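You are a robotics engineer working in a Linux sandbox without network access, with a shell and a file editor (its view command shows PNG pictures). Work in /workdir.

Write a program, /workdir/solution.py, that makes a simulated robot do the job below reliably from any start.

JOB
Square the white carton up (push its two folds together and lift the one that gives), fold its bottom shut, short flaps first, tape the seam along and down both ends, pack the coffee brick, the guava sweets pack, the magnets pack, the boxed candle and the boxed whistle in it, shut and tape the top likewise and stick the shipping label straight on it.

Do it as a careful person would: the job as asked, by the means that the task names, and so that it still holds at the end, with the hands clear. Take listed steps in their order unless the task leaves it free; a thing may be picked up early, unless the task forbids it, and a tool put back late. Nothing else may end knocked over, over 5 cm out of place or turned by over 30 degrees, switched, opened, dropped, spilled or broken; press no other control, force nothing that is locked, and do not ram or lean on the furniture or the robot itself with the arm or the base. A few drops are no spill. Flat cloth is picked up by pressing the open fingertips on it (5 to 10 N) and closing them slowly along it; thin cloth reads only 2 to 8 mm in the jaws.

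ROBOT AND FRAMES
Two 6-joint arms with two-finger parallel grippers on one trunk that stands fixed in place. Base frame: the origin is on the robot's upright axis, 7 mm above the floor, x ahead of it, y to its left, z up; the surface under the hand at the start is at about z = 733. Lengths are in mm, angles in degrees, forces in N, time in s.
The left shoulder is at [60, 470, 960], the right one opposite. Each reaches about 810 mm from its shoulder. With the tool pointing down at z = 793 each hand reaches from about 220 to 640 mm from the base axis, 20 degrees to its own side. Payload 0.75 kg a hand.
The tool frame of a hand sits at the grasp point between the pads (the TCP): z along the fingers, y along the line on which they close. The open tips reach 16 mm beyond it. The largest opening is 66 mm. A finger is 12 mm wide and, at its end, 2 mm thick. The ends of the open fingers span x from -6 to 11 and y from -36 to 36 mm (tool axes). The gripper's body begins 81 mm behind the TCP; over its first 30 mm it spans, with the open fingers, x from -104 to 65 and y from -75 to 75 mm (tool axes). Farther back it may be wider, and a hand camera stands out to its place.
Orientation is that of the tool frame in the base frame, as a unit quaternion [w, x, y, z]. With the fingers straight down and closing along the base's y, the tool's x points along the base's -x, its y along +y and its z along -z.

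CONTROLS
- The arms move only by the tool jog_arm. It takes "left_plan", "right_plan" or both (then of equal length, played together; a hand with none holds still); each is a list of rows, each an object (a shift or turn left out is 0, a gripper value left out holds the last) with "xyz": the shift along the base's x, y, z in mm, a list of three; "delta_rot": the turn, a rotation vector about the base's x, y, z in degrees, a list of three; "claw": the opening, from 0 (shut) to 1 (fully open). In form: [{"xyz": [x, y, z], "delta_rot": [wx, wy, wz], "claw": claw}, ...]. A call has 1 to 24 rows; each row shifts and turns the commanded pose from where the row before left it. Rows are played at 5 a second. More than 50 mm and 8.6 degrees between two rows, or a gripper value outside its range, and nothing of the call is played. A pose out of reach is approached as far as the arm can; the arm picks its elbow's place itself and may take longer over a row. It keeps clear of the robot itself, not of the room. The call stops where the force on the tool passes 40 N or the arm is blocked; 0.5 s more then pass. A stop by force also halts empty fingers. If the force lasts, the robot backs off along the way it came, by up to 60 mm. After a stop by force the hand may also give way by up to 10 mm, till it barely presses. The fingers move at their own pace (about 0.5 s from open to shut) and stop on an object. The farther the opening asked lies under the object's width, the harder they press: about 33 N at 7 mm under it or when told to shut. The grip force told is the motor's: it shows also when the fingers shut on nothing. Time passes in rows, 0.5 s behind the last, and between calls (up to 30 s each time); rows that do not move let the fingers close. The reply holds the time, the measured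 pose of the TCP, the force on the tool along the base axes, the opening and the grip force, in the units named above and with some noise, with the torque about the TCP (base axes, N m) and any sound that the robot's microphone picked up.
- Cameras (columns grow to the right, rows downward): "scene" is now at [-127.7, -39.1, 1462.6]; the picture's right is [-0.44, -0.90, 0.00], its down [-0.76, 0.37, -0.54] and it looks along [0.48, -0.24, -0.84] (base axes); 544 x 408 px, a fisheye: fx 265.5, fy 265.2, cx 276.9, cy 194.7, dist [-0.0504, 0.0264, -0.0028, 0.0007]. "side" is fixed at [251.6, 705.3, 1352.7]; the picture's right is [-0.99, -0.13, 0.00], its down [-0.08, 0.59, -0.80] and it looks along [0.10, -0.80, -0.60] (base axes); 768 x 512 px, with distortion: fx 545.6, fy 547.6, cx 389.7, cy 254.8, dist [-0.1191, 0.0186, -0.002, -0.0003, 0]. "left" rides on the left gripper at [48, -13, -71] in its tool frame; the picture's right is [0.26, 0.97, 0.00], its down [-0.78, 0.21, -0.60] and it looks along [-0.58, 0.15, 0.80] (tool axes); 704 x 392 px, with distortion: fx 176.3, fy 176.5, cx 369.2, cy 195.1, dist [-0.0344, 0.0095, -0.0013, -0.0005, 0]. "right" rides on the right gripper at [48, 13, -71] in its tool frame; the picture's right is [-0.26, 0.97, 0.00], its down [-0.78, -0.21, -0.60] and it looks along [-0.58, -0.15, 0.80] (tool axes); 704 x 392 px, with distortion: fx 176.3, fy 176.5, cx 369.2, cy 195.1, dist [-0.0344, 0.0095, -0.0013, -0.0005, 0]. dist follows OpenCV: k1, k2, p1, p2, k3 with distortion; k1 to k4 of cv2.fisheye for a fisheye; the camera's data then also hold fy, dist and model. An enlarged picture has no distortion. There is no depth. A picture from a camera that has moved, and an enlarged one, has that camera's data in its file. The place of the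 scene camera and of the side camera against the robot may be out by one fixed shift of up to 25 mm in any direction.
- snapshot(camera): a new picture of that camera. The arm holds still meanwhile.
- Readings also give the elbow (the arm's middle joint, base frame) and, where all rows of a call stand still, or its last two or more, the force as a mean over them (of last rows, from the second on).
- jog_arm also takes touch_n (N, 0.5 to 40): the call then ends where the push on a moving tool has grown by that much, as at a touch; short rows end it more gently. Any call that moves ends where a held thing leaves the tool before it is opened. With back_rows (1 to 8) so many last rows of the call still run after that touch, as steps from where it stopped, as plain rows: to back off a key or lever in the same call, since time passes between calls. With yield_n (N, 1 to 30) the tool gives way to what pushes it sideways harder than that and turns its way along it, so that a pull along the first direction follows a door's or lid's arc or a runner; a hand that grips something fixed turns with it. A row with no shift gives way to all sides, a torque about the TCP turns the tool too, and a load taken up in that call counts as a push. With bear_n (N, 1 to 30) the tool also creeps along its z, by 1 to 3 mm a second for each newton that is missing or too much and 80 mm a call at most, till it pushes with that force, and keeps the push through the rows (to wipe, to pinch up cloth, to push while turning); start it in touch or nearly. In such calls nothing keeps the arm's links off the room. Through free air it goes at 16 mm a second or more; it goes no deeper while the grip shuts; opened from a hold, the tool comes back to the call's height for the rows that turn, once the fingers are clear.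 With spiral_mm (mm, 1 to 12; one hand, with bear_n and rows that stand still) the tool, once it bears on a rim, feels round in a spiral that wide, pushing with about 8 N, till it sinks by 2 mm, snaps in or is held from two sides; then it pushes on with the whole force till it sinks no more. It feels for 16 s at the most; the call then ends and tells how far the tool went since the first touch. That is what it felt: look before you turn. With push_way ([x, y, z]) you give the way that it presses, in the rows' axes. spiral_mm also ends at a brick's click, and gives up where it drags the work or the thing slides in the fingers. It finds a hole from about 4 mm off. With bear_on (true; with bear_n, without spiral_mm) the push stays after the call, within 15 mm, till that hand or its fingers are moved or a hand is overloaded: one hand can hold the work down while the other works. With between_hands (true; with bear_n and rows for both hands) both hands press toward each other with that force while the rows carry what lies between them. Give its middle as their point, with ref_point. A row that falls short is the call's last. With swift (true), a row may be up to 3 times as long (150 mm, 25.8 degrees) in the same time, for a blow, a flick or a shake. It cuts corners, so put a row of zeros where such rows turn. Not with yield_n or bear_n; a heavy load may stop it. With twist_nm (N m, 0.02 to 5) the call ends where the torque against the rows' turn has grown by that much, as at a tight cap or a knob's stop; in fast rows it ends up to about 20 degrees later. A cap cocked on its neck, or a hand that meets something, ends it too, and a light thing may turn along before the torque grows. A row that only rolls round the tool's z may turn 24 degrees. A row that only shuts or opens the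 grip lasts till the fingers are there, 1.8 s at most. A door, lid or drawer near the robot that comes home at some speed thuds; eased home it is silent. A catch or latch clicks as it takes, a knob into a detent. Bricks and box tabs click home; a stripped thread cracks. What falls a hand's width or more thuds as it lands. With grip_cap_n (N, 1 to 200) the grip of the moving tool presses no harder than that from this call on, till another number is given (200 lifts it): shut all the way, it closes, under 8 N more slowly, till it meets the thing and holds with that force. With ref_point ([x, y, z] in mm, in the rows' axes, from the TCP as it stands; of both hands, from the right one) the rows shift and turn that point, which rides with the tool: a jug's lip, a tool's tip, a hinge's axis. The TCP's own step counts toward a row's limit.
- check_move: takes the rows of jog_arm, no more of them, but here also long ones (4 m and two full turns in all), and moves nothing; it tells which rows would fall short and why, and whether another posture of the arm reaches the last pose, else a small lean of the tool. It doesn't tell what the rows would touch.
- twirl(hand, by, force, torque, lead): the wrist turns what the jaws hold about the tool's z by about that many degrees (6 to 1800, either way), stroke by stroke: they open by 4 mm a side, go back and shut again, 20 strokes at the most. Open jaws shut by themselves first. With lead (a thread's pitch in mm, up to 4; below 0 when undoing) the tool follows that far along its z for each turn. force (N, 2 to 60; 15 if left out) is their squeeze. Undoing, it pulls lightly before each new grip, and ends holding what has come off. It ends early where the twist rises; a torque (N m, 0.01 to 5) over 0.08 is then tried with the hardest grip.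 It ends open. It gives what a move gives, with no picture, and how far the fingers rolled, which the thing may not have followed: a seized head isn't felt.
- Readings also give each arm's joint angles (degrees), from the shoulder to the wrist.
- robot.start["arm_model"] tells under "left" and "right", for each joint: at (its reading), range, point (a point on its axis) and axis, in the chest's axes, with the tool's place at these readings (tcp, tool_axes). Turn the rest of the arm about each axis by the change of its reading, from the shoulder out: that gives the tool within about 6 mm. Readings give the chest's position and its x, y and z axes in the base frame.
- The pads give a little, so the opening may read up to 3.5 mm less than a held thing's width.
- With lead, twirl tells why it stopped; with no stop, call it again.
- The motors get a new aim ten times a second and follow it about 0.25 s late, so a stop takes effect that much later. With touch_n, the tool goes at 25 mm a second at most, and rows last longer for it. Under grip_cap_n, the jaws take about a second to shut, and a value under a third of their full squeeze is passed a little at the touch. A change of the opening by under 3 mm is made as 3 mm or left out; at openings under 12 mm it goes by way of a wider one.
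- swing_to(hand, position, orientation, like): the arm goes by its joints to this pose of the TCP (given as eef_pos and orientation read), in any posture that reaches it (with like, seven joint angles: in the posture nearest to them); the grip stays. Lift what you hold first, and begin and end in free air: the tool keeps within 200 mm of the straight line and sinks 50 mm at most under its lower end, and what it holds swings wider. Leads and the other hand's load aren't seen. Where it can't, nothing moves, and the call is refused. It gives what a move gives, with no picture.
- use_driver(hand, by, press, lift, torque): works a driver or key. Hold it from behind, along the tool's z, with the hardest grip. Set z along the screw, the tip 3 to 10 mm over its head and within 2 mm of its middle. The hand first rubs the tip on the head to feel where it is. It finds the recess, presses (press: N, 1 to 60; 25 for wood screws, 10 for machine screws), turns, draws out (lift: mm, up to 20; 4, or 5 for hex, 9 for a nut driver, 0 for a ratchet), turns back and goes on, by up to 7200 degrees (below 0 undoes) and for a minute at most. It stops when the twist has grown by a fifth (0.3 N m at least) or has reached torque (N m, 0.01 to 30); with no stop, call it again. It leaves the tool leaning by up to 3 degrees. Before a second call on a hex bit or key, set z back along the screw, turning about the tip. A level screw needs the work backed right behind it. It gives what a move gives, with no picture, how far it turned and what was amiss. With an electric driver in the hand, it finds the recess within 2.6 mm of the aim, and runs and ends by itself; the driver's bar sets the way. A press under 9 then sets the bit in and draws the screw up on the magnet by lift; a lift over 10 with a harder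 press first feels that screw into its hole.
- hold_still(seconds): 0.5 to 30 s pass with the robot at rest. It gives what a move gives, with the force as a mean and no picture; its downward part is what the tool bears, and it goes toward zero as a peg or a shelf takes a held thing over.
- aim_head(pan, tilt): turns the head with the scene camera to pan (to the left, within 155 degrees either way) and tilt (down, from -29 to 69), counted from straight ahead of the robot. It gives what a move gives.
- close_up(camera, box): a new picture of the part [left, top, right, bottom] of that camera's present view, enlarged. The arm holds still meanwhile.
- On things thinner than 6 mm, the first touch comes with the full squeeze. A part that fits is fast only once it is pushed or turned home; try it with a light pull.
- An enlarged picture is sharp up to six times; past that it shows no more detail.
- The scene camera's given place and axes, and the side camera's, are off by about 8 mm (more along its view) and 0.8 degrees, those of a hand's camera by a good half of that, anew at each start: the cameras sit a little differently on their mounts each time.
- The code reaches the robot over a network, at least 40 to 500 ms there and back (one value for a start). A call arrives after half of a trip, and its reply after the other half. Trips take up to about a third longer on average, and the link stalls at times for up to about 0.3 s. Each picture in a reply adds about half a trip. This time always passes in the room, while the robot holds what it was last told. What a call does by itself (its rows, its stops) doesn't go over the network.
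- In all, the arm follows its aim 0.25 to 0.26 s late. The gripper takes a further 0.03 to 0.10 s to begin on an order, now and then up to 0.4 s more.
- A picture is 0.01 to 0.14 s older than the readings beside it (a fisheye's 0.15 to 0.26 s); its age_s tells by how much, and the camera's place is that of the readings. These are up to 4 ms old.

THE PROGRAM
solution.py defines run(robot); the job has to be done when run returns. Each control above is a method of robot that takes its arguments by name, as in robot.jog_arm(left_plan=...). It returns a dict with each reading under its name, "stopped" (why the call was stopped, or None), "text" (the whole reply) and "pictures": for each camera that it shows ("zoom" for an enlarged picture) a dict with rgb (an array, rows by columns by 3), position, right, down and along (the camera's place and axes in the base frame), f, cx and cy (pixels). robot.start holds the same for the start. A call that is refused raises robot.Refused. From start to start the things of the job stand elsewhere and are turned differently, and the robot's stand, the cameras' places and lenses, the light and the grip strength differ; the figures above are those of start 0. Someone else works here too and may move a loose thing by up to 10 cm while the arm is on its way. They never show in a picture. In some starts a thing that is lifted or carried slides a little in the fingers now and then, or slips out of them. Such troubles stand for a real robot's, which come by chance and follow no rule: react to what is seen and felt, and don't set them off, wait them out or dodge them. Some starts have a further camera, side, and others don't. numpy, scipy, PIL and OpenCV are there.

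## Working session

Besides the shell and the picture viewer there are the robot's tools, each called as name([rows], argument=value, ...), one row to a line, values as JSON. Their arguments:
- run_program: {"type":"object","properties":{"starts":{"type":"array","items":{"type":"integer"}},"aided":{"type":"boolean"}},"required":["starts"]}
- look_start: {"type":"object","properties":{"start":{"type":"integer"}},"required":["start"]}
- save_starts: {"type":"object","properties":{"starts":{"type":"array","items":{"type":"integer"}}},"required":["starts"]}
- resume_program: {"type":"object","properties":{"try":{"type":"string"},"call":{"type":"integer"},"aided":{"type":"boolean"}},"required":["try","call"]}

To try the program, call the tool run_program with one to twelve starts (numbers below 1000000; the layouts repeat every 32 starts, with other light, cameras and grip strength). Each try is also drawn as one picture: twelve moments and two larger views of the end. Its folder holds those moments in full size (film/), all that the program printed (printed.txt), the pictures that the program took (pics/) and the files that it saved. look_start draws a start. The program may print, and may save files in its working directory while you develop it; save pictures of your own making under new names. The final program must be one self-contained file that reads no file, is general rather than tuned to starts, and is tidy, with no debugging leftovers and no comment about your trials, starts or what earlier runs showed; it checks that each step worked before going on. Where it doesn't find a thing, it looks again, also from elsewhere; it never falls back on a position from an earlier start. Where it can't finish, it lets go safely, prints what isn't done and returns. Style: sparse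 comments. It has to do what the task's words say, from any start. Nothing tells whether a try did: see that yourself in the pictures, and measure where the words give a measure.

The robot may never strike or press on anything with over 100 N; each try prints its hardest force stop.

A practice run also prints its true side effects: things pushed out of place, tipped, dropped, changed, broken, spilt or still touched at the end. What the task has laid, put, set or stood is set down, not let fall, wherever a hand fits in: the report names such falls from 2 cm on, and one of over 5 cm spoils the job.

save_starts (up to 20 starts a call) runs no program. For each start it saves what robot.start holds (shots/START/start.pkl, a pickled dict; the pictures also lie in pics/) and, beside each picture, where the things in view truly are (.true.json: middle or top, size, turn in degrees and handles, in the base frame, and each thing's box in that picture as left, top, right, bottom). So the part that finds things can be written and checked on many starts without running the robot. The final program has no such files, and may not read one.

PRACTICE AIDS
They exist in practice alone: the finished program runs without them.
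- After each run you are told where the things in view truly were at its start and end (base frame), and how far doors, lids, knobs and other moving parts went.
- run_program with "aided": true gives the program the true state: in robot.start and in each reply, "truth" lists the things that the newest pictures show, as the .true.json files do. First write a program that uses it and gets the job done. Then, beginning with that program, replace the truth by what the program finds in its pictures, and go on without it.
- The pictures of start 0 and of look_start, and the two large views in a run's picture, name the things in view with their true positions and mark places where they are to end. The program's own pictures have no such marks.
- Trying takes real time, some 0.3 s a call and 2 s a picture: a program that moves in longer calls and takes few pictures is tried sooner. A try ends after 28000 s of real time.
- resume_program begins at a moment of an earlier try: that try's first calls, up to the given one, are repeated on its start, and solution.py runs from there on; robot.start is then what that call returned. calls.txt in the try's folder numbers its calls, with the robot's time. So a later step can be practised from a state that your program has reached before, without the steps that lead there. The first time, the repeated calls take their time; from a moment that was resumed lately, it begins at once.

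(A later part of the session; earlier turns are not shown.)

```bash
cd /workdir && cat src/r_tape.py src/p_flaps.py src/g_sight.py
```

```text
# ---------------------------------------------------------------- taping

GUN_BOXES = [((-88, -17, 24), (128, 24, 48)), ((66, 0, 29), (176, 128, 58))]
GUN_SPHERES = np.array([(x, -17, 29, 20) for x in range(-140, -20, 22)]
                       + [(36 + 28 * cos(a), 8 + 28 * sin(a), 29, 33) for a in range(0, 360, 60)]
                       + [(141, -52, 15, 16), (141, -52, 43, 16), (110, -40, 29, 32)])
ROLLER = vec(141, -52, 29)
ROLLER_RADIUS = 12.0
LEANS = (12, -12)
DEEP_WIDTH = 19.5  # the fingers are hollow behind their pads


def handle_grip(x, z, slant=0):
    """The tool in the gun's frame (x to the roller, z up from its side plate)."""
    return pose([x, -17, z], ry(-slant) @ rx(180)) @ pose([-3.5, 0, -6.6])


TIP_GRIP, SAGGED_GRIP, DEEP_GRIP = handle_grip(-46, 16), handle_grip(-50, 15, 47), handle_grip(-58, -10)
END_GRIP = fingertip([-120, -17, 36], np.eye(3))


def hold_gun(arm, grip):
    arm.held, arm.load = Arm.held, None
    if grip is not None:
        arm.held = np.c_[apply(inv(grip), GUN_SPHERES[:, :3]), GUN_SPHERES[:, 3]]
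        arm.load = 4, apply(inv(grip), [20, -5, 25])


def over_gun(grip, lean, height):
    """The way down to a grip from above. It leans sideways, so that the wrist stays bent as it is for taping."""
    return [shifted(grip @ pose(R=rx(lean * k)), z * Z) for k, z in ((1.7, height), (1.2, 60), (1, 0))]


def pick_gun(job):
    body, right = job.body, job.body.right
    right.bends = (-1,)
    grip = job.see_gun() @ TIP_GRIP
    (lean,), q = easiest(right, lambda lean: over_gun(grip, lean, 230), [LEANS], [job.platform], 50)
    high, low, grip = over_gun(grip, lean, 230)
    job.fly((right, right.track(between(high, low), q)[-1], 50))
    body.line(right, grip, step=12)
    body.settle(right)
    body.grip(right, 0, grip_cap_n=200)
    if not 17 < right.width < 28:
        raise Failed("the tape gun's handle is not in the fingers")
    job.gun = None
    hold_gun(right, SAGGED_GRIP)
    body.line(right, low, high, step=12)


def pass_gun(job):
    """The fingertips alone let the gun twist, so the left hand holds it while the right takes it deeper."""
    body, (left, right) = job.body, job.body.arms
    gun = pose([290, job.carton[1, 3] + 275, 1110], pointing(97, 0)) @ inv(DEEP_GRIP)
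    job.fly((right, [gun @ TIP_GRIP @ pose(R=ry(-11))], None), (left, [backed(gun @ END_GRIP, 110), gun @ END_GRIP], OPENING))
    body.grip(right, 0, grip_cap_n=13)
    body.grip(right, 0, grip_cap_n=200)
    hold_gun(right, TIP_GRIP)
    body.line(right, gun @ TIP_GRIP)
    body.settle(left, right)
    gun = right.pose @ inv(job.see_held_gun(right, TIP_GRIP, (0, 20, 40)))
    body.line(left, backed(gun @ END_GRIP, 45), gun @ END_GRIP, step=15)
    body.settle(left)
    body.grip(left, 0, grip_cap_n=200)
    if not 17 < left.width < 28:
        raise Failed("the left hand did not get the tape gun")
    hold_gun(left, END_GRIP)
    hold_gun(right, None)
    body.play(Stroke(left, [left.aim] * 3), Stroke(right, [right.aim] * 3, 55))


def take_gun_deep(job):
    body, (left, right) = job.body, job.body.arms
    for further in (0, 4, 8):
        gun = left.pose @ inv(job.see_held_gun(left, END_GRIP))
        way = [gun @ handle_grip(-67 - further, z) for z in (90, 10, -10)]  # past a post on the gun's side plate
        if norm(offset(right.pose, way[1])) > 60:
            job.fly((right, way, 50))
        body.line(right, *way[1:], step=8, width=42)
        body.settle(right, within=2.5, tries=2)
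        body.grip(right, 28)
        body.line(right, gun @ DEEP_GRIP, step=5, learn=False)
        body.grip(right, 0, grip_cap_n=200)
        log("deep", right.width, ii(right.force))
        if 13 < right.width < DEEP_WIDTH:
            break
        body.grip(right, 42)
    else:
        raise Failed("the right hand did not get the tape gun back")
    hold_gun(left, None)
    hold_gun(right, DEEP_GRIP)
    body.play(Stroke(left, [left.aim] * 3, OPENING), Stroke(right, [right.aim] * 3))
    body.line(left, backed(left.target, 80))


def press_seam(job):
    """The open left hand comes down astride the seam and holds both long flaps shut."""
    body, left = job.body, job.body.left

    def at(z):
        between_edges = FLAP / 2 * (sin(job.upper[3]) - sin(job.upper[1]))
        return job.lid @ fingertip([60, between_edges * (z > 0), z], pointing(180, 58))

    job.fly((left, [at(95), at(0)], OPENING))
    job.see_carton()
    body.line(left, at(80))
    body.settle(left)
    body.line(left, at(25), step=8, learn=False)
    body.line(left, at(0), step=6, push=pushing(-12 * Z))
    job.upper[:] = 90
    away = (job.places["work"] - place_of(job.carton)) * [1, 1, 0]
    if norm(away) > 25:
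        start = left.pose
        body.line(left, shifted(left.target, away), step=6, push=pushing(4 * unit(away) - 12 * Z))
        job.carton = shifted(job.carton, (left.pose - start)[:3, 3])
    job.see_carton(flaps=True)
    if job.upper.min() < 75:
        raise Failed("a flap stands open beside the hand")


def lay_tape(job):
    body, (left, right) = job.body, job.body.arms
    lid, grip, wall = moved_to(job.lid, job.places["work"]), DEEP_GRIP, HALF_LENGTH + BOARD / 2 + ROLLER_RADIUS

    def at(x, z, lean):
        return lid @ pose([x, 0, z], ry(lean) @ axes(Y, -X)) @ pose(-ROLLER) @ grip

    def roll(*places, push=None, step=4):
        push = push and pushing(lid[:3, :3] @ vec(push[0], 0, push[1]), apply(inv(grip), ROLLER))
        heard = body.line(right, *[at(*place) for place in places], step=step, push=push, learn=False)
        trace_gun(job, grip)
        return heard

    def sight():
        body.settle(right, tries=3)
        with suppress(Failed):
            return job.see_held_gun(right, grip)
        return grip

    course = [(-wall - 50, 90, -15), (-wall - 15, -48, -20), (-wall, 25, 0), (100, 12, 10), (wall + 6, 16, 50), (wall, -40, 50)]
    job.fly((right, [at(*place) for place in course], None))
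    press_seam(job)
    lid = job.lid
    if right.track(through([right.target] + [at(*place) for place in course])) is None:
        raise Failed("the tape gun does not reach along the seam")
    roll((-wall - 35, 40, -20), (-wall - 25, -48, -20), step=15)
    grip = sight()
    for force in (6, 9, 12):
        roll((-wall - 2, -48, -20))
        if "rip" in roll((-wall + 8, -48, -20), (-wall + 8, -8, -20), push=(force, 0)):
            break
        roll((-wall - 20, -8, -20), (-wall - 20, -48, -20), step=8)
    else:
        raise Failed("the tape does not stick to the carton")
    roll((-wall - 4, 0, -20), (-wall - 2, 28, -10), (-106, 26, 5), step=6)
    grip = sight()
    roll((-106, 12, 5), step=3)
    roll((-106, 12, 5), (-106, 12, 5), (-35, 12, 5), push=(0, -7), step=5)
    body.line(left, shifted(left.target, lid[:3, :3] @ vec(40, 0, 50)))
    corner = lambda head, pitch, turn, z=0: lid @ fingertip([100, -62, z], pointing(head, pitch, turn))
    sweep = right.track(through([right.target] + [at(*place) for place in course[3:]], 40, 14))
    choice, q = easiest(left, lambda *c: [corner(*c, 30), corner(*c)], [(100, 115, 130), (20, 35), (-40, 0)],
                        job.room("carton"), 0, [arm_spheres(right, q, 20) for q in sweep],
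                        carton_boxes(job.carton, job.upper, job.lower))
    job.fly((left, q, 0))
    body.line(left, corner(*choice), step=6, learn=False)
    body.play(stroke(left, [corner(*choice)] * 2, push=pushing(-12 * Z)))
    roll((100, 12, 10), (120, 12, 20), push=(0, -7), step=7)
    roll((120, 22, 20), (wall + 10, 22, 50), (wall + 8, -4, 50), step=6)
    grip = sight()
    roll((wall + 2, -4, 50))
    roll((wall - 8, -4, 50), (wall - 8, -4, 50), (wall - 8, -36, 50), push=(-5, 0), step=3)
    for lean, force in (38, 5), (28, 5), (28, 9), (18, 9):
        if "snap" in roll((wall - 8, -36, lean), push=(-force, 0)):
            break
    roll((wall + 25, -36, 30), (wall + 25, 70, 10), step=10)
    body.line(left, corner(*choice, 40))


def return_gun(job):
    body, right = job.body, job.body.right
    if job.gun is not None:
        return

    def way(turn, lean):
        T = job.gun_home @ pose(R=rz(turn)) @ DEEP_GRIP
        return over_gun(shifted(T, (job.table + TIP + 4 - T[2, 3]) * Z), lean, 200)

    (turn, lean), q = easiest(right, way, [(0,), LEANS], [job.platform], 20)
    high, low, down = way(turn, lean)
    job.fly((right, q, None))
    body.line(right, low, shifted(down, 20 * Z), step=9)
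    hold_gun(right, None)
    body.line(right, down, step=4, learn=False)
    body.play(Stroke(right, [right.aim] * 8, np.r_[np.linspace(16, 28, 5), 36, 44, 44]), learn=False)
    body.line(right, low, high)
    right.bends = Arm.bends
    job.gun = job.gun_home
    job.see_gun()


def seam_is_taped(job):
    job.upper[:] = 90
    job.fly((job.body.left, PARKED + 50 * np.eye(6)[0], OPENING), (job.body.right, PARKED, OPENING))
    job.see_carton()
    pictures = [job.look(camera, "tape", apply(job.lid, box_corners([290, 130, 120]))) for camera in ("scene", "left", "right")]
    stretches = [((x, 0, 1), (x + 38, 0, 1)) for x in range(-114, 114, 38)]
    stretches += [((x, 0, z), (x, 0, z - 18)) for x in (-HALF_LENGTH - 4, HALF_LENGTH + 4) for z in (-12, -32)]

    def cover(stretch):
        points = apply(job.lid, np.linspace(*stretch, 6)[:, None] + [-10 * Y, 10 * Y])
        return max(shown.sum() / (seen.sum() + 0.1) for shown, seen in (colour_at([p], points, "brown") for p in pictures))

    trace_tape(job, pictures, [cover(stretch) for stretch in stretches])
    return min(map(cover, stretches)) > 0.6
# ---------------------------------------------------------------- folding the upper flaps

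CREASED = 41


def on_flap(k, fold, place, end=1):
    """A point in the carton's frame, given as (off the flap's outer face, along its hinge, from its hinge)."""
    return apply(hinge(k, end) @ pose(R=ry(-fold)), vec(*place) + BOARD / 2 * X)


def short_flap_push(side, lean, fold, off=0):
    point = on_flap(1 - side, fold, (off, -22 * side, np.interp(fold, [90, 110], [68, 76])))
    return fingertip(point, ry(side * lean) @ rx(-20) @ rz(-90) @ DOWN, 33 * side)


def left_flap_pull(fold, off=0):
    return fingertip(on_flap(0, fold, (off, -38, np.interp(fold, [40, 90], [70, 60]))), ry(-30) @ rx(-8) @ rz(-90) @ DOWN, 33)


def long_flap_pinch(side, fold, back=0):
    """The left hand takes the near long flap by its left edge, the right hand the far one by its right edge."""
    crease = pose([0, side * HALF_WIDTH, HALF_HEIGHT], rx(side * fold))
    return backed(crease @ fingertip([side * 88, 0, 60], pointing(90 + 90 * side, 10)), back)


def near_flap_push(fold, off=0):
    return fingertip(on_flap(1, fold, (off, -60, 53)), pointing(180, 58), -33)


def crease_short_flaps(job):
    """Both at once, so that the carton stays where it is."""
    body = job.body

    def way(arm, lean):
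        before = short_flap_push(arm.side, lean, 0, 15)
        pushes = [short_flap_push(arm.side, lean, fold) for fold in range(0, 95, 6)]
        return [job.carton @ T for T in from_above(before, 45) + pushes + [shifted(pushes[-1], 100 * Z)]]

    ways = {a: easiest(a, partial(way, a), [(28, 36)], job.room("carton"), OPENING) for a in body.arms}
    job.fly(*[(a, q, OPENING) for a, (_, q) in ways.items()])
    job.see_carton()
    body.play(*[stroke(a, through([a.target, *way(a, *choice)], 14)) for a, (choice, _) in ways.items()])
    job.upper[::2] = 47
    job.see_carton()


def fold_flaps(job):
    """Folds the short flaps, then the long ones, and leaves them creased."""
    body, (left, right) = job.body, job.body.arms
    near, far, right_flap_push = partial(long_flap_pinch, 1), partial(long_flap_pinch, -1), partial(short_flap_push, -1, 10)

    def sweep(arm, way, start, end, push=None):
        folds = np.linspace(start, end, int(abs(end - start) / 5.5) + 2)
        body.play(stroke(arm, [frames[arm] @ way(a) for a in folds], push=push), learn=False)

    def line(arm, *poses, step=12):
        body.line(arm, *[frames[arm] @ T for T in poses], step=step)

    def fly(*goals):
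        job.fly(*[(arm, [job.carton @ T for T in poses], width) for arm, poses, width in goals])
        job.see_carton()
        frames.update({arm: job.carton for arm, _, _ in goals})

    def pinch(arm, T):
        line(arm, T)
        body.grip(arm, 0, grip_cap_n=200)
        if not 1 < arm.width < 9:
            raise Failed(f"the {arm.name} hand missed its flap")

    if job.upper[0] < 38:
        crease_short_flaps(job)
    first, frames = np.maximum(job.upper - [15, 0, 15, 0], 0), {}
    to_near = left, [near(first[1], 70), near(first[1]), near(35), near(70)], 50
    to_short = right, [shifted(right_flap_push(first[2], 15), 45 * Z), right_flap_push(90), left_flap_pull(first[0], 14), left_flap_pull(95)], OPENING
    fly(to_near, *[to_short] * int(first[1] < 25))
    pinch(left, near(first[1]))
    if first[1] < 25:
        line(right, right_flap_push(first[2], 15))
        sweep(right, right_flap_push, first[2], 122)
        line(right, shifted(right_flap_push(122), 140 * Z), *from_above(left_flap_pull(first[0], 14), 30), step=25)
        sweep(right, left_flap_pull, first[0], 102)
        job.upper[::2] = 95
        job.see_carton(flaps=True)
        if job.upper[::2].min() < 55:
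            raise Failed("a short flap stands open")
        sweep(left, near, first[1], 36)
        line(right, shifted(left_flap_pull(95), vec(-20, -5, 60)), shifted(left_flap_pull(95), vec(-70, -10, 135)), step=25)
    sweep(left, near, max(first[1], 36), 70)
    job.upper[:3] = 89, 68, 89
    fly((right, [shifted(far(first[3], 20), 45 * Z), far(first[3]), far(35), far(70)], 50))
    pinch(right, far(first[3]))
    sweep(right, far, first[3], 70)
    sweep(left, near, 70, 45)
    body.grip(left, 20)
    line(left, near(45, 70))
    job.upper[1::2] = 35, 69
    fly((left, [near_flap_push(30, 25), near_flap_push(30), near_flap_push(60), near_flap_push(90)], OPENING))
    line(left, near_flap_push(30, 5))
    sweep(left, near_flap_push, 30, 68)
    body.grip(right, 14)
    line(right, far(70, 70))
    sweep(left, near_flap_push, 68, 90, pushing(-12 * Z))
    trace_flaps(job, "shut")
    line(left, shifted(near_flap_push(90), 100 * Z), step=15)
    job.upper[1::2] = 48
    job.see_carton(flaps=True)
    if job.upper.min() < CREASED:
        raise Failed("the long flaps spring open too far")
# ---------------------------------------------------------------- finding the things

TABLE = vec(750, 1210)
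THINGS = {"coffee brick": ((100, 55, 36), "red"), "guava sweets pack": ((100, 50, 30), "pink"), "boxed candle": ((85, 40, 38), "yellow"),
          "boxed whistle": ((60, 45, 34), "green"), "magnets pack": ((70, 50, 24), "blue")}
GUN_SOLIDS = [block((127, 20.5, 31), "red", (-88, -17, 29), 11), Solid(circle(36, 8, 54.5), 5, 54, "tape"),
              Solid(circle(36, 8, 37.5), 53, 54.3, "red"), Solid(circle(141, -52, 12, 10), 54, 58, "black"),
              Solid([*circle(141, -52, 12.5, 10), (75, -25), (80, 0)], 5, 53, "tape")]
GUN_SPAN = box_corners([370, 170, 90]) + 29 * Z
LABEL_SOLIDS = [block((114, 76, 0.4), "white", piece=12)]
CARTON_SOLIDS = [block(size, "grey", piece=28) for _, size in carton_boxes(np.eye(4))]


def rectangle(size, middle=(0, 0)):
    return box_corners([*size[:2], 0])[::2, :2] + middle


def fit_pose(pictures, T, solids, spread, pivot=np.eye(4)):
    """The pose near T of a rigid thing; the spread is that of shifts and turns along the axes of its pivot."""
    def model(x):
        return [T @ pivot @ nudged(np.eye(4), x) @ inv(pivot)] * len(solids)
    x, found, seen = fit(pictures, solids, model, spread)
    return model(x)[0], found, seen


def on_table(shift, turn):
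    return shift, shift, 0.7, 0.2, 0.2, turn


def merit(fit):
    *_, found, seen = fit
    return found - 0.45 * seen


best_fit = partial(max, key=merit)


def sure(found, seen, least):
    return found >= max(least, 0.6 * seen)


def find_platform(pictures):
    """The arms' platform ends where its even grey gives way to the table."""
    T, size = PLATFORM
    across = np.arange(-20, 21)
    points = apply(T, size / 2 * [1, 0, 1]) + across[:, None, None] * X + np.arange(-300, 301, 4)[:, None] * Y
    changes = sum(np.abs(np.diff(np.float32(p.sample(points)), axis=0)).sum((1, 2)) for p in pictures)
    return shifted(T, across[changes.argmax()] * X), size


def find_table(picture, height):
    """Pose and size of the table's top."""
    plan = Plan(height, (0, -1000), (1100, 800), 8.0)
    T, = candidates([picture], plan, {"table": rectangle(TABLE)}, range(-30, 31), share=0.5)
    shown, seen = colour_at([picture], plan.points, "table")
    local, limits = apply(inv(T), plan.points)[..., :2], np.array([-TABLE / 2, TABLE / 2])

    def score(limits):
        return ((shown - seen / 2) * ramp(np.minimum(local - limits[0], limits[1] - local).min(2), plan.cell)).sum()

    for edge in np.eye(4).reshape(4, 2, 2):
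        limits = max((limits + edge * d for d in sorted(range(-96, 97, 4), key=abs)), key=score)
    return T @ pose([*limits.mean(0), 0]), limits[1] - limits[0]


def find_leaflet(picture, top):
    """The box of the instructions that lean at the back of the table, if they are seen."""
    lean, size = pose(133 * Z, ry(27)), vec(4, 420, 297)
    refine = partial(fit_pose, [picture], solids=[block(size, "grey", piece=24)], pivot=inv(lean))
    T = best_fit(refine(top @ pose([x, y, 0]) @ lean, spread=on_table(35, 3)) for x in (110, 170, 230) for y in range(-350, 351, 70))[0]
    T, found, seen = refine(T, spread=on_table(10, 3))
    log("leaflet", found, seen, ii(apply(inv(top), T[:3, 3])))
    return [(T, size + 12)] if found > max(20, 0.75 * seen) else []


def lying(C):
    return abs(C[2, 2]) < 0.5


def skewed(C, skew, to):
    return C @ ground_frame(np.eye(4), skew) @ inv(ground_frame(np.eye(4), to)) if lying(C) else C


def fit_carton(pictures, C, skew, upper, lower, shift=14, turn=4, bend=6):
    """Pose, skew and upper folds of the carton on the table near these."""
    def state(x):
        return nudged(skewed(C, skew, skew + x[3]), vec(*x[:2], 0, 0, 0, x[2])), skew + x[3], upper + x[4:]

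    def model(x):
        T, skew, upper = state(x)
        return [T for T, _ in carton_boxes(T, upper, lower, skew)]

    loose = np.where((upper > 15) & (np.abs(upper - 90) > 3), bend, 1.0) if skew < 80 else [0.1] * 4
    x, found, seen = fit(pictures, CARTON_SOLIDS, model, [shift, shift, turn, 0.1 if skew > 85 else bend if lying(C) else 1.5, *loose])
    return *state(x), found, seen


def fit_flaps(pictures, C, skew, upper, lower):
    """As fit_carton, for flaps that may stand at any angle."""
    best = fit_carton(pictures, C, skew, upper, lower)
    for k, proof in ((1, 8), (3, 3), (0, 3), (2, 3)) if best[1] < 45 else ():
        if k % 2 or best[2][1::2].max() < 25:
            other = best_fit(fit_carton(pictures, *best[:2], np.where(np.arange(4) == k, fold, best[2]), lower, bend=12)
                             for fold in (0, 45, 90 if k % 2 else 95))
            best = other if merit(other) > merit(best) + proof else best
    return best


def search_carton(pictures, C, skew, upper, lower):
    """As fit_flaps, for a carton that has been pushed about or has sunk together."""
    skews = (FLAT, 60, 30, 4) if lying(C) and upper[1] < 30 else [skew]
    shifts = itertools.product(range(-100, 101, 50), range(-100, 101, 50), [0])
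    best = best_fit(fit_carton(pictures, shifted(skewed(C, skew, to), d), to, upper * (to < 45), lower, 25, 10, 10)
                    for d in shifts for to in skews)
    return fit_flaps(pictures, *best[:3], lower)[:3]
```

```bash
cd /workdir && cat src/s_pack.py src/t_label.py src/l_places.py
```

```text
# ---------------------------------------------------------------- packing

SLOTS = {"coffee brick": (57, -37, 0), "guava sweets pack": (-55, -37, 0), "boxed candle": (55, 40, 0),
         "boxed whistle": (-40, 40, 0), "magnets pack": (55, -37, 36)}
GENTLE_GRIP = 12


def thing_grip(size, turn, pitch, along=0, askew=0, lean=0):
    """The tool in a thing's frame. Fingers that come askew or leaning turn the thing as they close."""
    height = TIP * cos(pitch) + 8 * abs(sin(pitch)) + max(size[2] - 20, 7, 33 * abs(sin(lean)) + 2)
    return pose([along * size[0], 0, height - size[2] / 2], rz(turn + askew) @ rx(lean) @ ry(pitch) @ DOWN)


def hold_thing(arm, grip, size):
    centres = [(x * (size[0] - size[1]) / 2, 0, 0) for x in (-1, 0, 1)]
    arm.held = np.c_[apply(inv(grip), centres), [norm(size[1:]) / 2] * 3]


def slot_pose(name, size, turn, lean):
    """A thing in the carton's frame, tipped toward the middle on its inner edge so that the hand fits in."""
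    row = np.sign(SLOTS[name][1])
    edge = SLOTS[name] + vec(0, -row * size[1] / 2, 1.5 * BOARD - HALF_HEIGHT + 1)
    return pose(edge, rx(row * lean)) @ pose(size * [0, row, 1] / 2, rz(turn))


def ways_to_grip(job, arm, place, size, boxes, *choices):
    return ranked(arm, lambda *c: from_above(place @ thing_grip(size, *c), 70), choices, boxes, OPENING, touching=job.furniture()[:1])


def ways_to_lift(job, name, arms, boxes):
    """Lists of (arm, grip, joints over the thing), from plain grips to those for a thing at the end of the reach."""
    place, size = job.things[name]
    turns = range(0, 360, 90 if size[0] < OPENING - 5 else 180)

    def fits(arm, hold):
        q = arm.postures(place @ thing_grip(size, *hold))[0]
        return not any(hold[3:]) or gaps(*arm_spheres(arm, q, OPENING), [(place, size)]).min() > 0

    def cost(score, hold):
        return np.abs(hold[1:]) @ [1 / 15, 15, 1 / 6, 1 / 4] - min(score, 8)

    for choices in (((0, 180), range(-60, 61, 15), (0, -0.2, 0.2), [0], [0]),
                    (turns, range(-60, 61, 15), (0, -0.2, 0.2), (0, -12, 12, -24, 24), (0, -10, 10, -20, 20))):
        ways = []
        for arm in arms:
            found = ways_to_grip(job, arm, place, size, boxes, *choices)
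            found = sorted((w for w in found if w[0] > -3 and fits(arm, w[1])), key=lambda w: cost(*w[:2]))
            ways += [(arm, hold, q) for _, hold, q in found[:4]]
        yield ways


def ways_into_carton(job, name, C):
    """For each arm and pitch of the grip with which a thing goes into its slot: the score and how it lies there."""
    size, boxes = job.things[name][1], carton_boxes(C)
    walls = [job.platform] + boxes[::3] + boxes[1::3]
    ways = {}
    for arm, pitch in itertools.product(job.body.arms, range(-30, 31, 10)):
        def way(*lie):
            return from_above(C @ slot_pose(name, size, *lie) @ thing_grip(size, 0, pitch), 200 - SLOTS[name][2])
        found = ranked(arm, way, [(0, 180), (16, 19)], walls, size[1] + 8)
        if found and found[0][0] > -9:
            ways[arm, pitch] = found[0]
    return ways


def packing_plan(job, name, place, ways, boxes):
    """Score, arm, grip, joints over the thing and lie in the slot, for a thing that lies at this place."""
    plans = [(min(score - 6, fit) + 0.2 * fit, arm, grip, q, ((lie[0] + grip[0]) % 360, lie[1]))
             for (arm, pitch), (fit, lie, _) in ways.items()
             for score, grip, q in ways_to_grip(job, arm, place, job.things[name][1], boxes, (0, 180), [pitch]) if score > 0]
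    return max(plans, key=lambda plan: plan[0], default=None)


def pick(job, name, arm, hold, q):
    body = job.body
    job.park(body.other(arm))
    job.fly((arm, q, OPENING))
    place, size = job.see_thing(name, arm)
    grip = thing_grip(size, *hold)
    body.line(arm, shifted(place @ grip, size[2] * Z), step=15)
    body.settle(arm)
    body.line(arm, place @ grip, step=8)
    body.grip(arm, 0, grip_cap_n=GENTLE_GRIP)
    log("picked", name, arm.width, err(arm))
    if not -9 < arm.width - size[0 if hold[0] % 180 else 1] < 4 + 10 * any(hold[3:]):
        raise Failed(f"the {name} is not in the fingers")
    grip = thing_grip(size, *hold[:3])
    hold_thing(arm, grip, size)
    job.carried = name, arm, grip
    body.line(arm, shifted(arm.target, 70 * Z), step=15)
    return grip


def put(job, name, arm, grip, place, height):
    body, size = job.body, job.things[name][1]
    job.fly((arm, from_above(place @ grip, height), None), without=[name])
    body.settle(arm, within=2.5)
    grip = job.see_held(name, arm, grip)
    body.line(arm, *from_above(shifted(place @ grip, 25 * Z), height - 25), step=15)
    body.line(arm, place @ grip, step=5, learn=False)
    body.grip(arm, arm.width + 9)
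    arm.held, job.carried = Arm.held, None
    job.things[name] = place, size
    body.line(arm, shifted(place @ grip, height * Z), step=15)
    trace_thing(job, name, place, arm)


def free_spots(job, name, xs, ys, z, keep_free):
    """Poses for a thing outside these boxes, with room for fingers beside it and beside the others; the handiest first."""
    size = job.things[name][1]
    solid = job.room("carton", name)[2:]
    keep_free = keep_free + [(T, s + [0, 44, 0]) for other, (T, s) in job.things.items() if other != name]
    grid = list(itertools.product(np.linspace(-0.5, 0.5, 5), np.linspace(-0.5, 0.5, 5), [0]))
    poses = np.array([pose([x, y, z + size[2] / 2], rz(turn)) for x, y, turn in itertools.product(xs, ys, range(-90, 90, 15))])

    def spread(extent):
        return (extent * grid) @ poses[:, :3, :3].swapaxes(1, 2) + poses[:, None, :3, 3]

    foot, fingers = spread(size + 12), spread(vec(40, size[1] + 50, 0))
    room = np.min([gaps(foot, 0, solid + keep_free), gaps(fingers, 0, solid), job.inland(foot) - 6], (0, 2))
    outward = poses[:, :3, 3] - job.body.left.shoulder
    scores = np.minimum(room, 12) - np.abs(wrap(heading(poses[:, :3, 0].T) - heading(outward.T), 180)) / 30 - norm(outward[:, :2] - [270, -50], axis=1) / 25
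    return [poses[k] for k in np.argsort(-scores) if room[k] > 0]


def move_aside(job, name, C, ways, keep_free):
    """Sets a thing down outside these boxes: where it can be packed from, or else where the left hand gets it."""
    left = job.body.left
    place, size = job.things[name]
    boxes = job.room(name)[1:]
    later = job.room("carton", name)[1:] + carton_boxes(C)
    carton = [(T, s + 20) for T, s in carton_boxes(job.carton, job.upper, job.lower, job.skew)]
    on_table = free_spots(job, name, range(250, 620, 15), range(-200, 560, 15), job.table, keep_free + carton)
    ready = (T for T in on_table[::len(on_table) // 150 + 1] if packing_plan(job, name, T, ways, later))
    relays = on_table[:60:5]
    if job.skew > 75:
        x, y = job.carton[:2, 3]
        relays += free_spots(job, name, [x - 30, x], y + np.arange(-60, 121, 30), job.table + 12, [])[::2]
    if distance_between(job.things[name], keep_free) > 0 or place[2, 3] - size[2] / 2 > job.table + 6:
        relays = [T for T in relays if norm(T[:3, 3] - left.shoulder) < norm(place[:3, 3] - left.shoulder) - 40 or T[2, 3] < place[2, 3] - 6]
    goals = [goal @ pose(R=rz(turn)) for goal in [*itertools.islice(ready, 12), *relays] for turn in (0, 180)]
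    for lifts in ways_to_lift(job, name, job.body.arms, boxes):
        for T, (arm, hold, q) in itertools.product(goals, lifts):
            if any(way[0] > 0 for way in ways_to_grip(job, arm, T, size, boxes, *[[c] for c in hold[:3]])):
                log("plan aside", name[:9], arm.name, hold, ii(place[:2, 3]), ii(T[:2, 3]))
                put(job, name, arm, pick(job, name, arm, hold, q), T, 70)
                job.see_thing(name, arm, anywhere=True)
                return True
    return False


def make_room(job):
    """Moves the things that lie in the way of the work, or that the left hand could not get at later."""
    x, y, head = job.places["packing"]
    C = carton_pose(x, y, job.table + UPRIGHT, head)
    area = squaring_area(job, job.places["squaring"])
    area += [patch(job, job.places["work"], 300, 230), patch(job, job.places["packing"], 310, 290, (0, -10))]
    ways = {name: ways_into_carton(job, name, C) for name in SLOTS}

    def misplaced(name):
        later = job.room("carton", name)[1:] + carton_boxes(C)
        return distance_between(job.things[name], area) < 0 or not (
            packing_plan(job, name, job.things[name][0], ways[name], later) or any(ways_to_lift(job, name, [job.body.left], later)))

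    for _ in range(12):
        names = sorted(SLOTS, key=lambda name: norm(job.things[name][0][:3, 3] - job.carton[:3, 3]))
        if not any(misplaced(name) and move_aside(job, name, C, ways[name], area) for name in names):
            break
    log("plan left", [n for n in SLOTS if misplaced(n)])


def pack_one(job):
    """Packs the next thing that a hand can take to its slot, or else moves one to where it can."""
    names = [name for name in SLOTS if name in job.things and (not SLOTS[name][2] or "coffee brick" in job.packed)]
    ways = {name: ways_into_carton(job, name, job.carton) for name in names}
    for name in names:
        place, size = job.things[name]
        plan = packing_plan(job, name, place, ways[name], job.room(name)[1:])
        if plan:
            score, arm, hold, q, lie = plan
            log("plan", name[:9], arm.name[0], hold, round(score))
            grip = pick(job, name, arm, hold, q)
            put(job, name, arm, grip, job.see_carton() @ slot_pose(name, size, *lie), 200 - SLOTS[name][2])
            job.packed[name] = job.things.pop(name)
            return
    if not any(move_aside(job, name, job.carton, ways[name], []) for name in names):
        raise Failed(f"no hand can take the {names[0]} to the carton")
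# ---------------------------------------------------------------- the label

LABEL_SPOT = vec(0, 36, 0)
LABEL_PINCH = vec(-44, 0, 0)
LABEL_DROOP = 37
LABEL_CHOICES = (0, 10, -10), (22, 30), (90, -90)


def label_pinch(label, head, pitch, roll):
    """The way to the label's overhanging end, and the way on which it peels off."""
    grip = label @ fingertip(LABEL_PINCH, pointing(head, pitch, roll))
    return [backed(grip, 35), grip, shifted(backed(grip, 45), 75 * Z)]


def labelling_place(job):
    """The nearest place for the carton that leaves the right hand its way to the label."""
    x, y = job.carton[:2, 3]
    places = [(x, y, heading(job.carton[:3, 0]))] + [(job.places["packing"][0] + 15, y, 100) for y in range(-80, 131, 30)]

    def room(place):
        boxes = job.room("carton", "label") + carton_boxes(moved_to(job.carton, place), job.upper, job.lower)
        ways = ranked(job.body.right, partial(label_pinch, job.label), LABEL_CHOICES, boxes, 30)
        return max([min(score, 12) - abs(choice[0]) / 3 for score, choice, _ in ways], default=-99) - place[1] / 100

    return max(places, key=room)


def stick_label(job):
    body, (left, right) = job.body, job.body.arms
    bring(job, slide_carton, labelling_place(job), 40)
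    job.park(left)
    choice, q = easiest(right, partial(label_pinch, job.label), LABEL_CHOICES, job.room("label"), 30)
    job.fly((right, q, 30))
    before, grip, off = label_pinch(job.see_label(right), *choice)
    body.line(right, before)
    body.settle(right)
    body.line(right, grip, step=6)
    body.settle(right)
    body.grip(right, 0, grip_cap_n=200)
    body.line(right, off, step=5, learn=False)
    grip = inv(job.label) @ grip
    right.held = np.c_[apply(inv(grip), [(-15, 0, -15), (15, 0, -35)]), (42, 42)]

    def at(back, height):
        return job.lid @ pose(LABEL_SPOT + [back, 0, height]) @ grip

    job.fly((right, [at(16, 110), at(0, 5), at(-50, 10)], None))
    body.line(right, at(16, 85), step=10)
    body.settle(right)
    grip = job.see_held_label(grip)
    body.line(right, at(16, 80), step=6)
    body.settle(right)
    body.line(right, at(16, 55), at(9, 40), at(3, 20), at(0, 7), step=4, learn=False)
    right.held = Arm.held
    trace_label(job, "laid")

    def dab(x, z, *lean):
        return job.lid @ fingertip(LABEL_SPOT + [x, 0, z], pointing(*lean))

    def press(x):
        body.line(left, shifted(left.target, 12 * Z), dab(x, 12, *lean), dab(x, 0, *lean), step=7, learn=False)
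        body.play(stroke(left, [dab(x, 0, *lean)] * 2, push=pushing(-8 * Z)))

    lean, q = easiest(left, lambda *lean: [dab(45, 40, *lean), dab(45, 0, *lean), dab(-48, 0, *lean)], [[180], (45, 55, 65)],
                      job.room("carton"), 44)
    job.fly((left, q, 44))
    press(45)
    press(22)
    body.line(right, at(0, 9), learn=False)
    body.grip(right, 8)
    body.line(right, at(-32, 10), step=4, learn=False)
    body.line(right, at(-100, 80))
    for x in (0, -24, -48):
        press(x)
    body.line(left, shifted(left.target, 50 * Z))
    trace_label(job, "done")
# ---------------------------------------------------------------- where the work is done


def patch(job, place, length, depth, middle=(0, 0)):
    """A box on the table, around or beside the carton's place (x, y, heading)."""
    return carton_pose(*place[:2], job.table + 15, place[2]) @ pose([*middle, 0]), vec(length, depth, 400)


def distance_between(box, boxes):
    T, size = box
    grid = [np.linspace(-s / 2, s / 2, int(s / 12) + 2) for s in size[:2]]
    return gaps(apply(T, list(itertools.product(*grid, [0]))), 0, boxes).min()


def squaring_area(job, place):
    """What the flat carton sweeps on its way to a place, and the room for the fingers at its folds."""
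    return ([patch(job, at, 420, 274) for at in np.linspace(place_of(job.carton), place, 4)[1:-1]]
            + [patch(job, place, 440, 294), patch(job, place, 540, 80, (-10, 0))])


def choose_places(job):
    """The arms serve the carton only near these places; of them the ones with most room are taken."""
    fixtures = job.fixtures()

    def footing(place, length, depth):
        T, size = patch(job, place, length, depth)
        return min(job.inland(apply(T, box_corners(size))).min(), 0)

    def for_squaring(place):
        area = squaring_area(job, place)
        room = min(distance_between(box, area) for box in fixtures)
        moves = sum(distance_between(box, area) < 0 for box in job.things.values())
        return min(room, 8) + 2 * min(room, 0) + footing(place, 480, 40) - 3 * moves - distance_from(job.carton, place) / 25

    def for_work(place):
        area = [patch(job, place, 250, 180), patch(job, place, 110, 80, (-175, 0))]
        room = min(distance_between(box, area) for box in fixtures)
        return min(room, 30) + min(room, 12) + footing(place, 220, 150) - abs(place[0] - 365) / 8 - abs(place[1] + 140) / 5

    def for_packing(place):
        room = min(distance_between(box, [patch(job, place, 250, 180)]) for box in fixtures)
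        return min(room, 60) + footing(place, 240, 200) - abs(place[0] - 335) / 5

    grid = itertools.product
    job.places = {
        "squaring": max([(least + more, y, head) for (least, head), more, y in
                         grid([(378, 74), (366, 78), (384, 82), (404, 86)], (0, 15, 30, 50), range(-200, 21, 20))], key=for_squaring),
        "work": max([(x, y, 108 + (y + 140) / 7) for x, y in grid(range(315, 396, 10), range(-170, -104, 10))], key=for_work),
        "packing": max([(x, 15 + (x - 335) * 0.6, 97) for x in range(315, 396, 10)], key=for_packing)}
```

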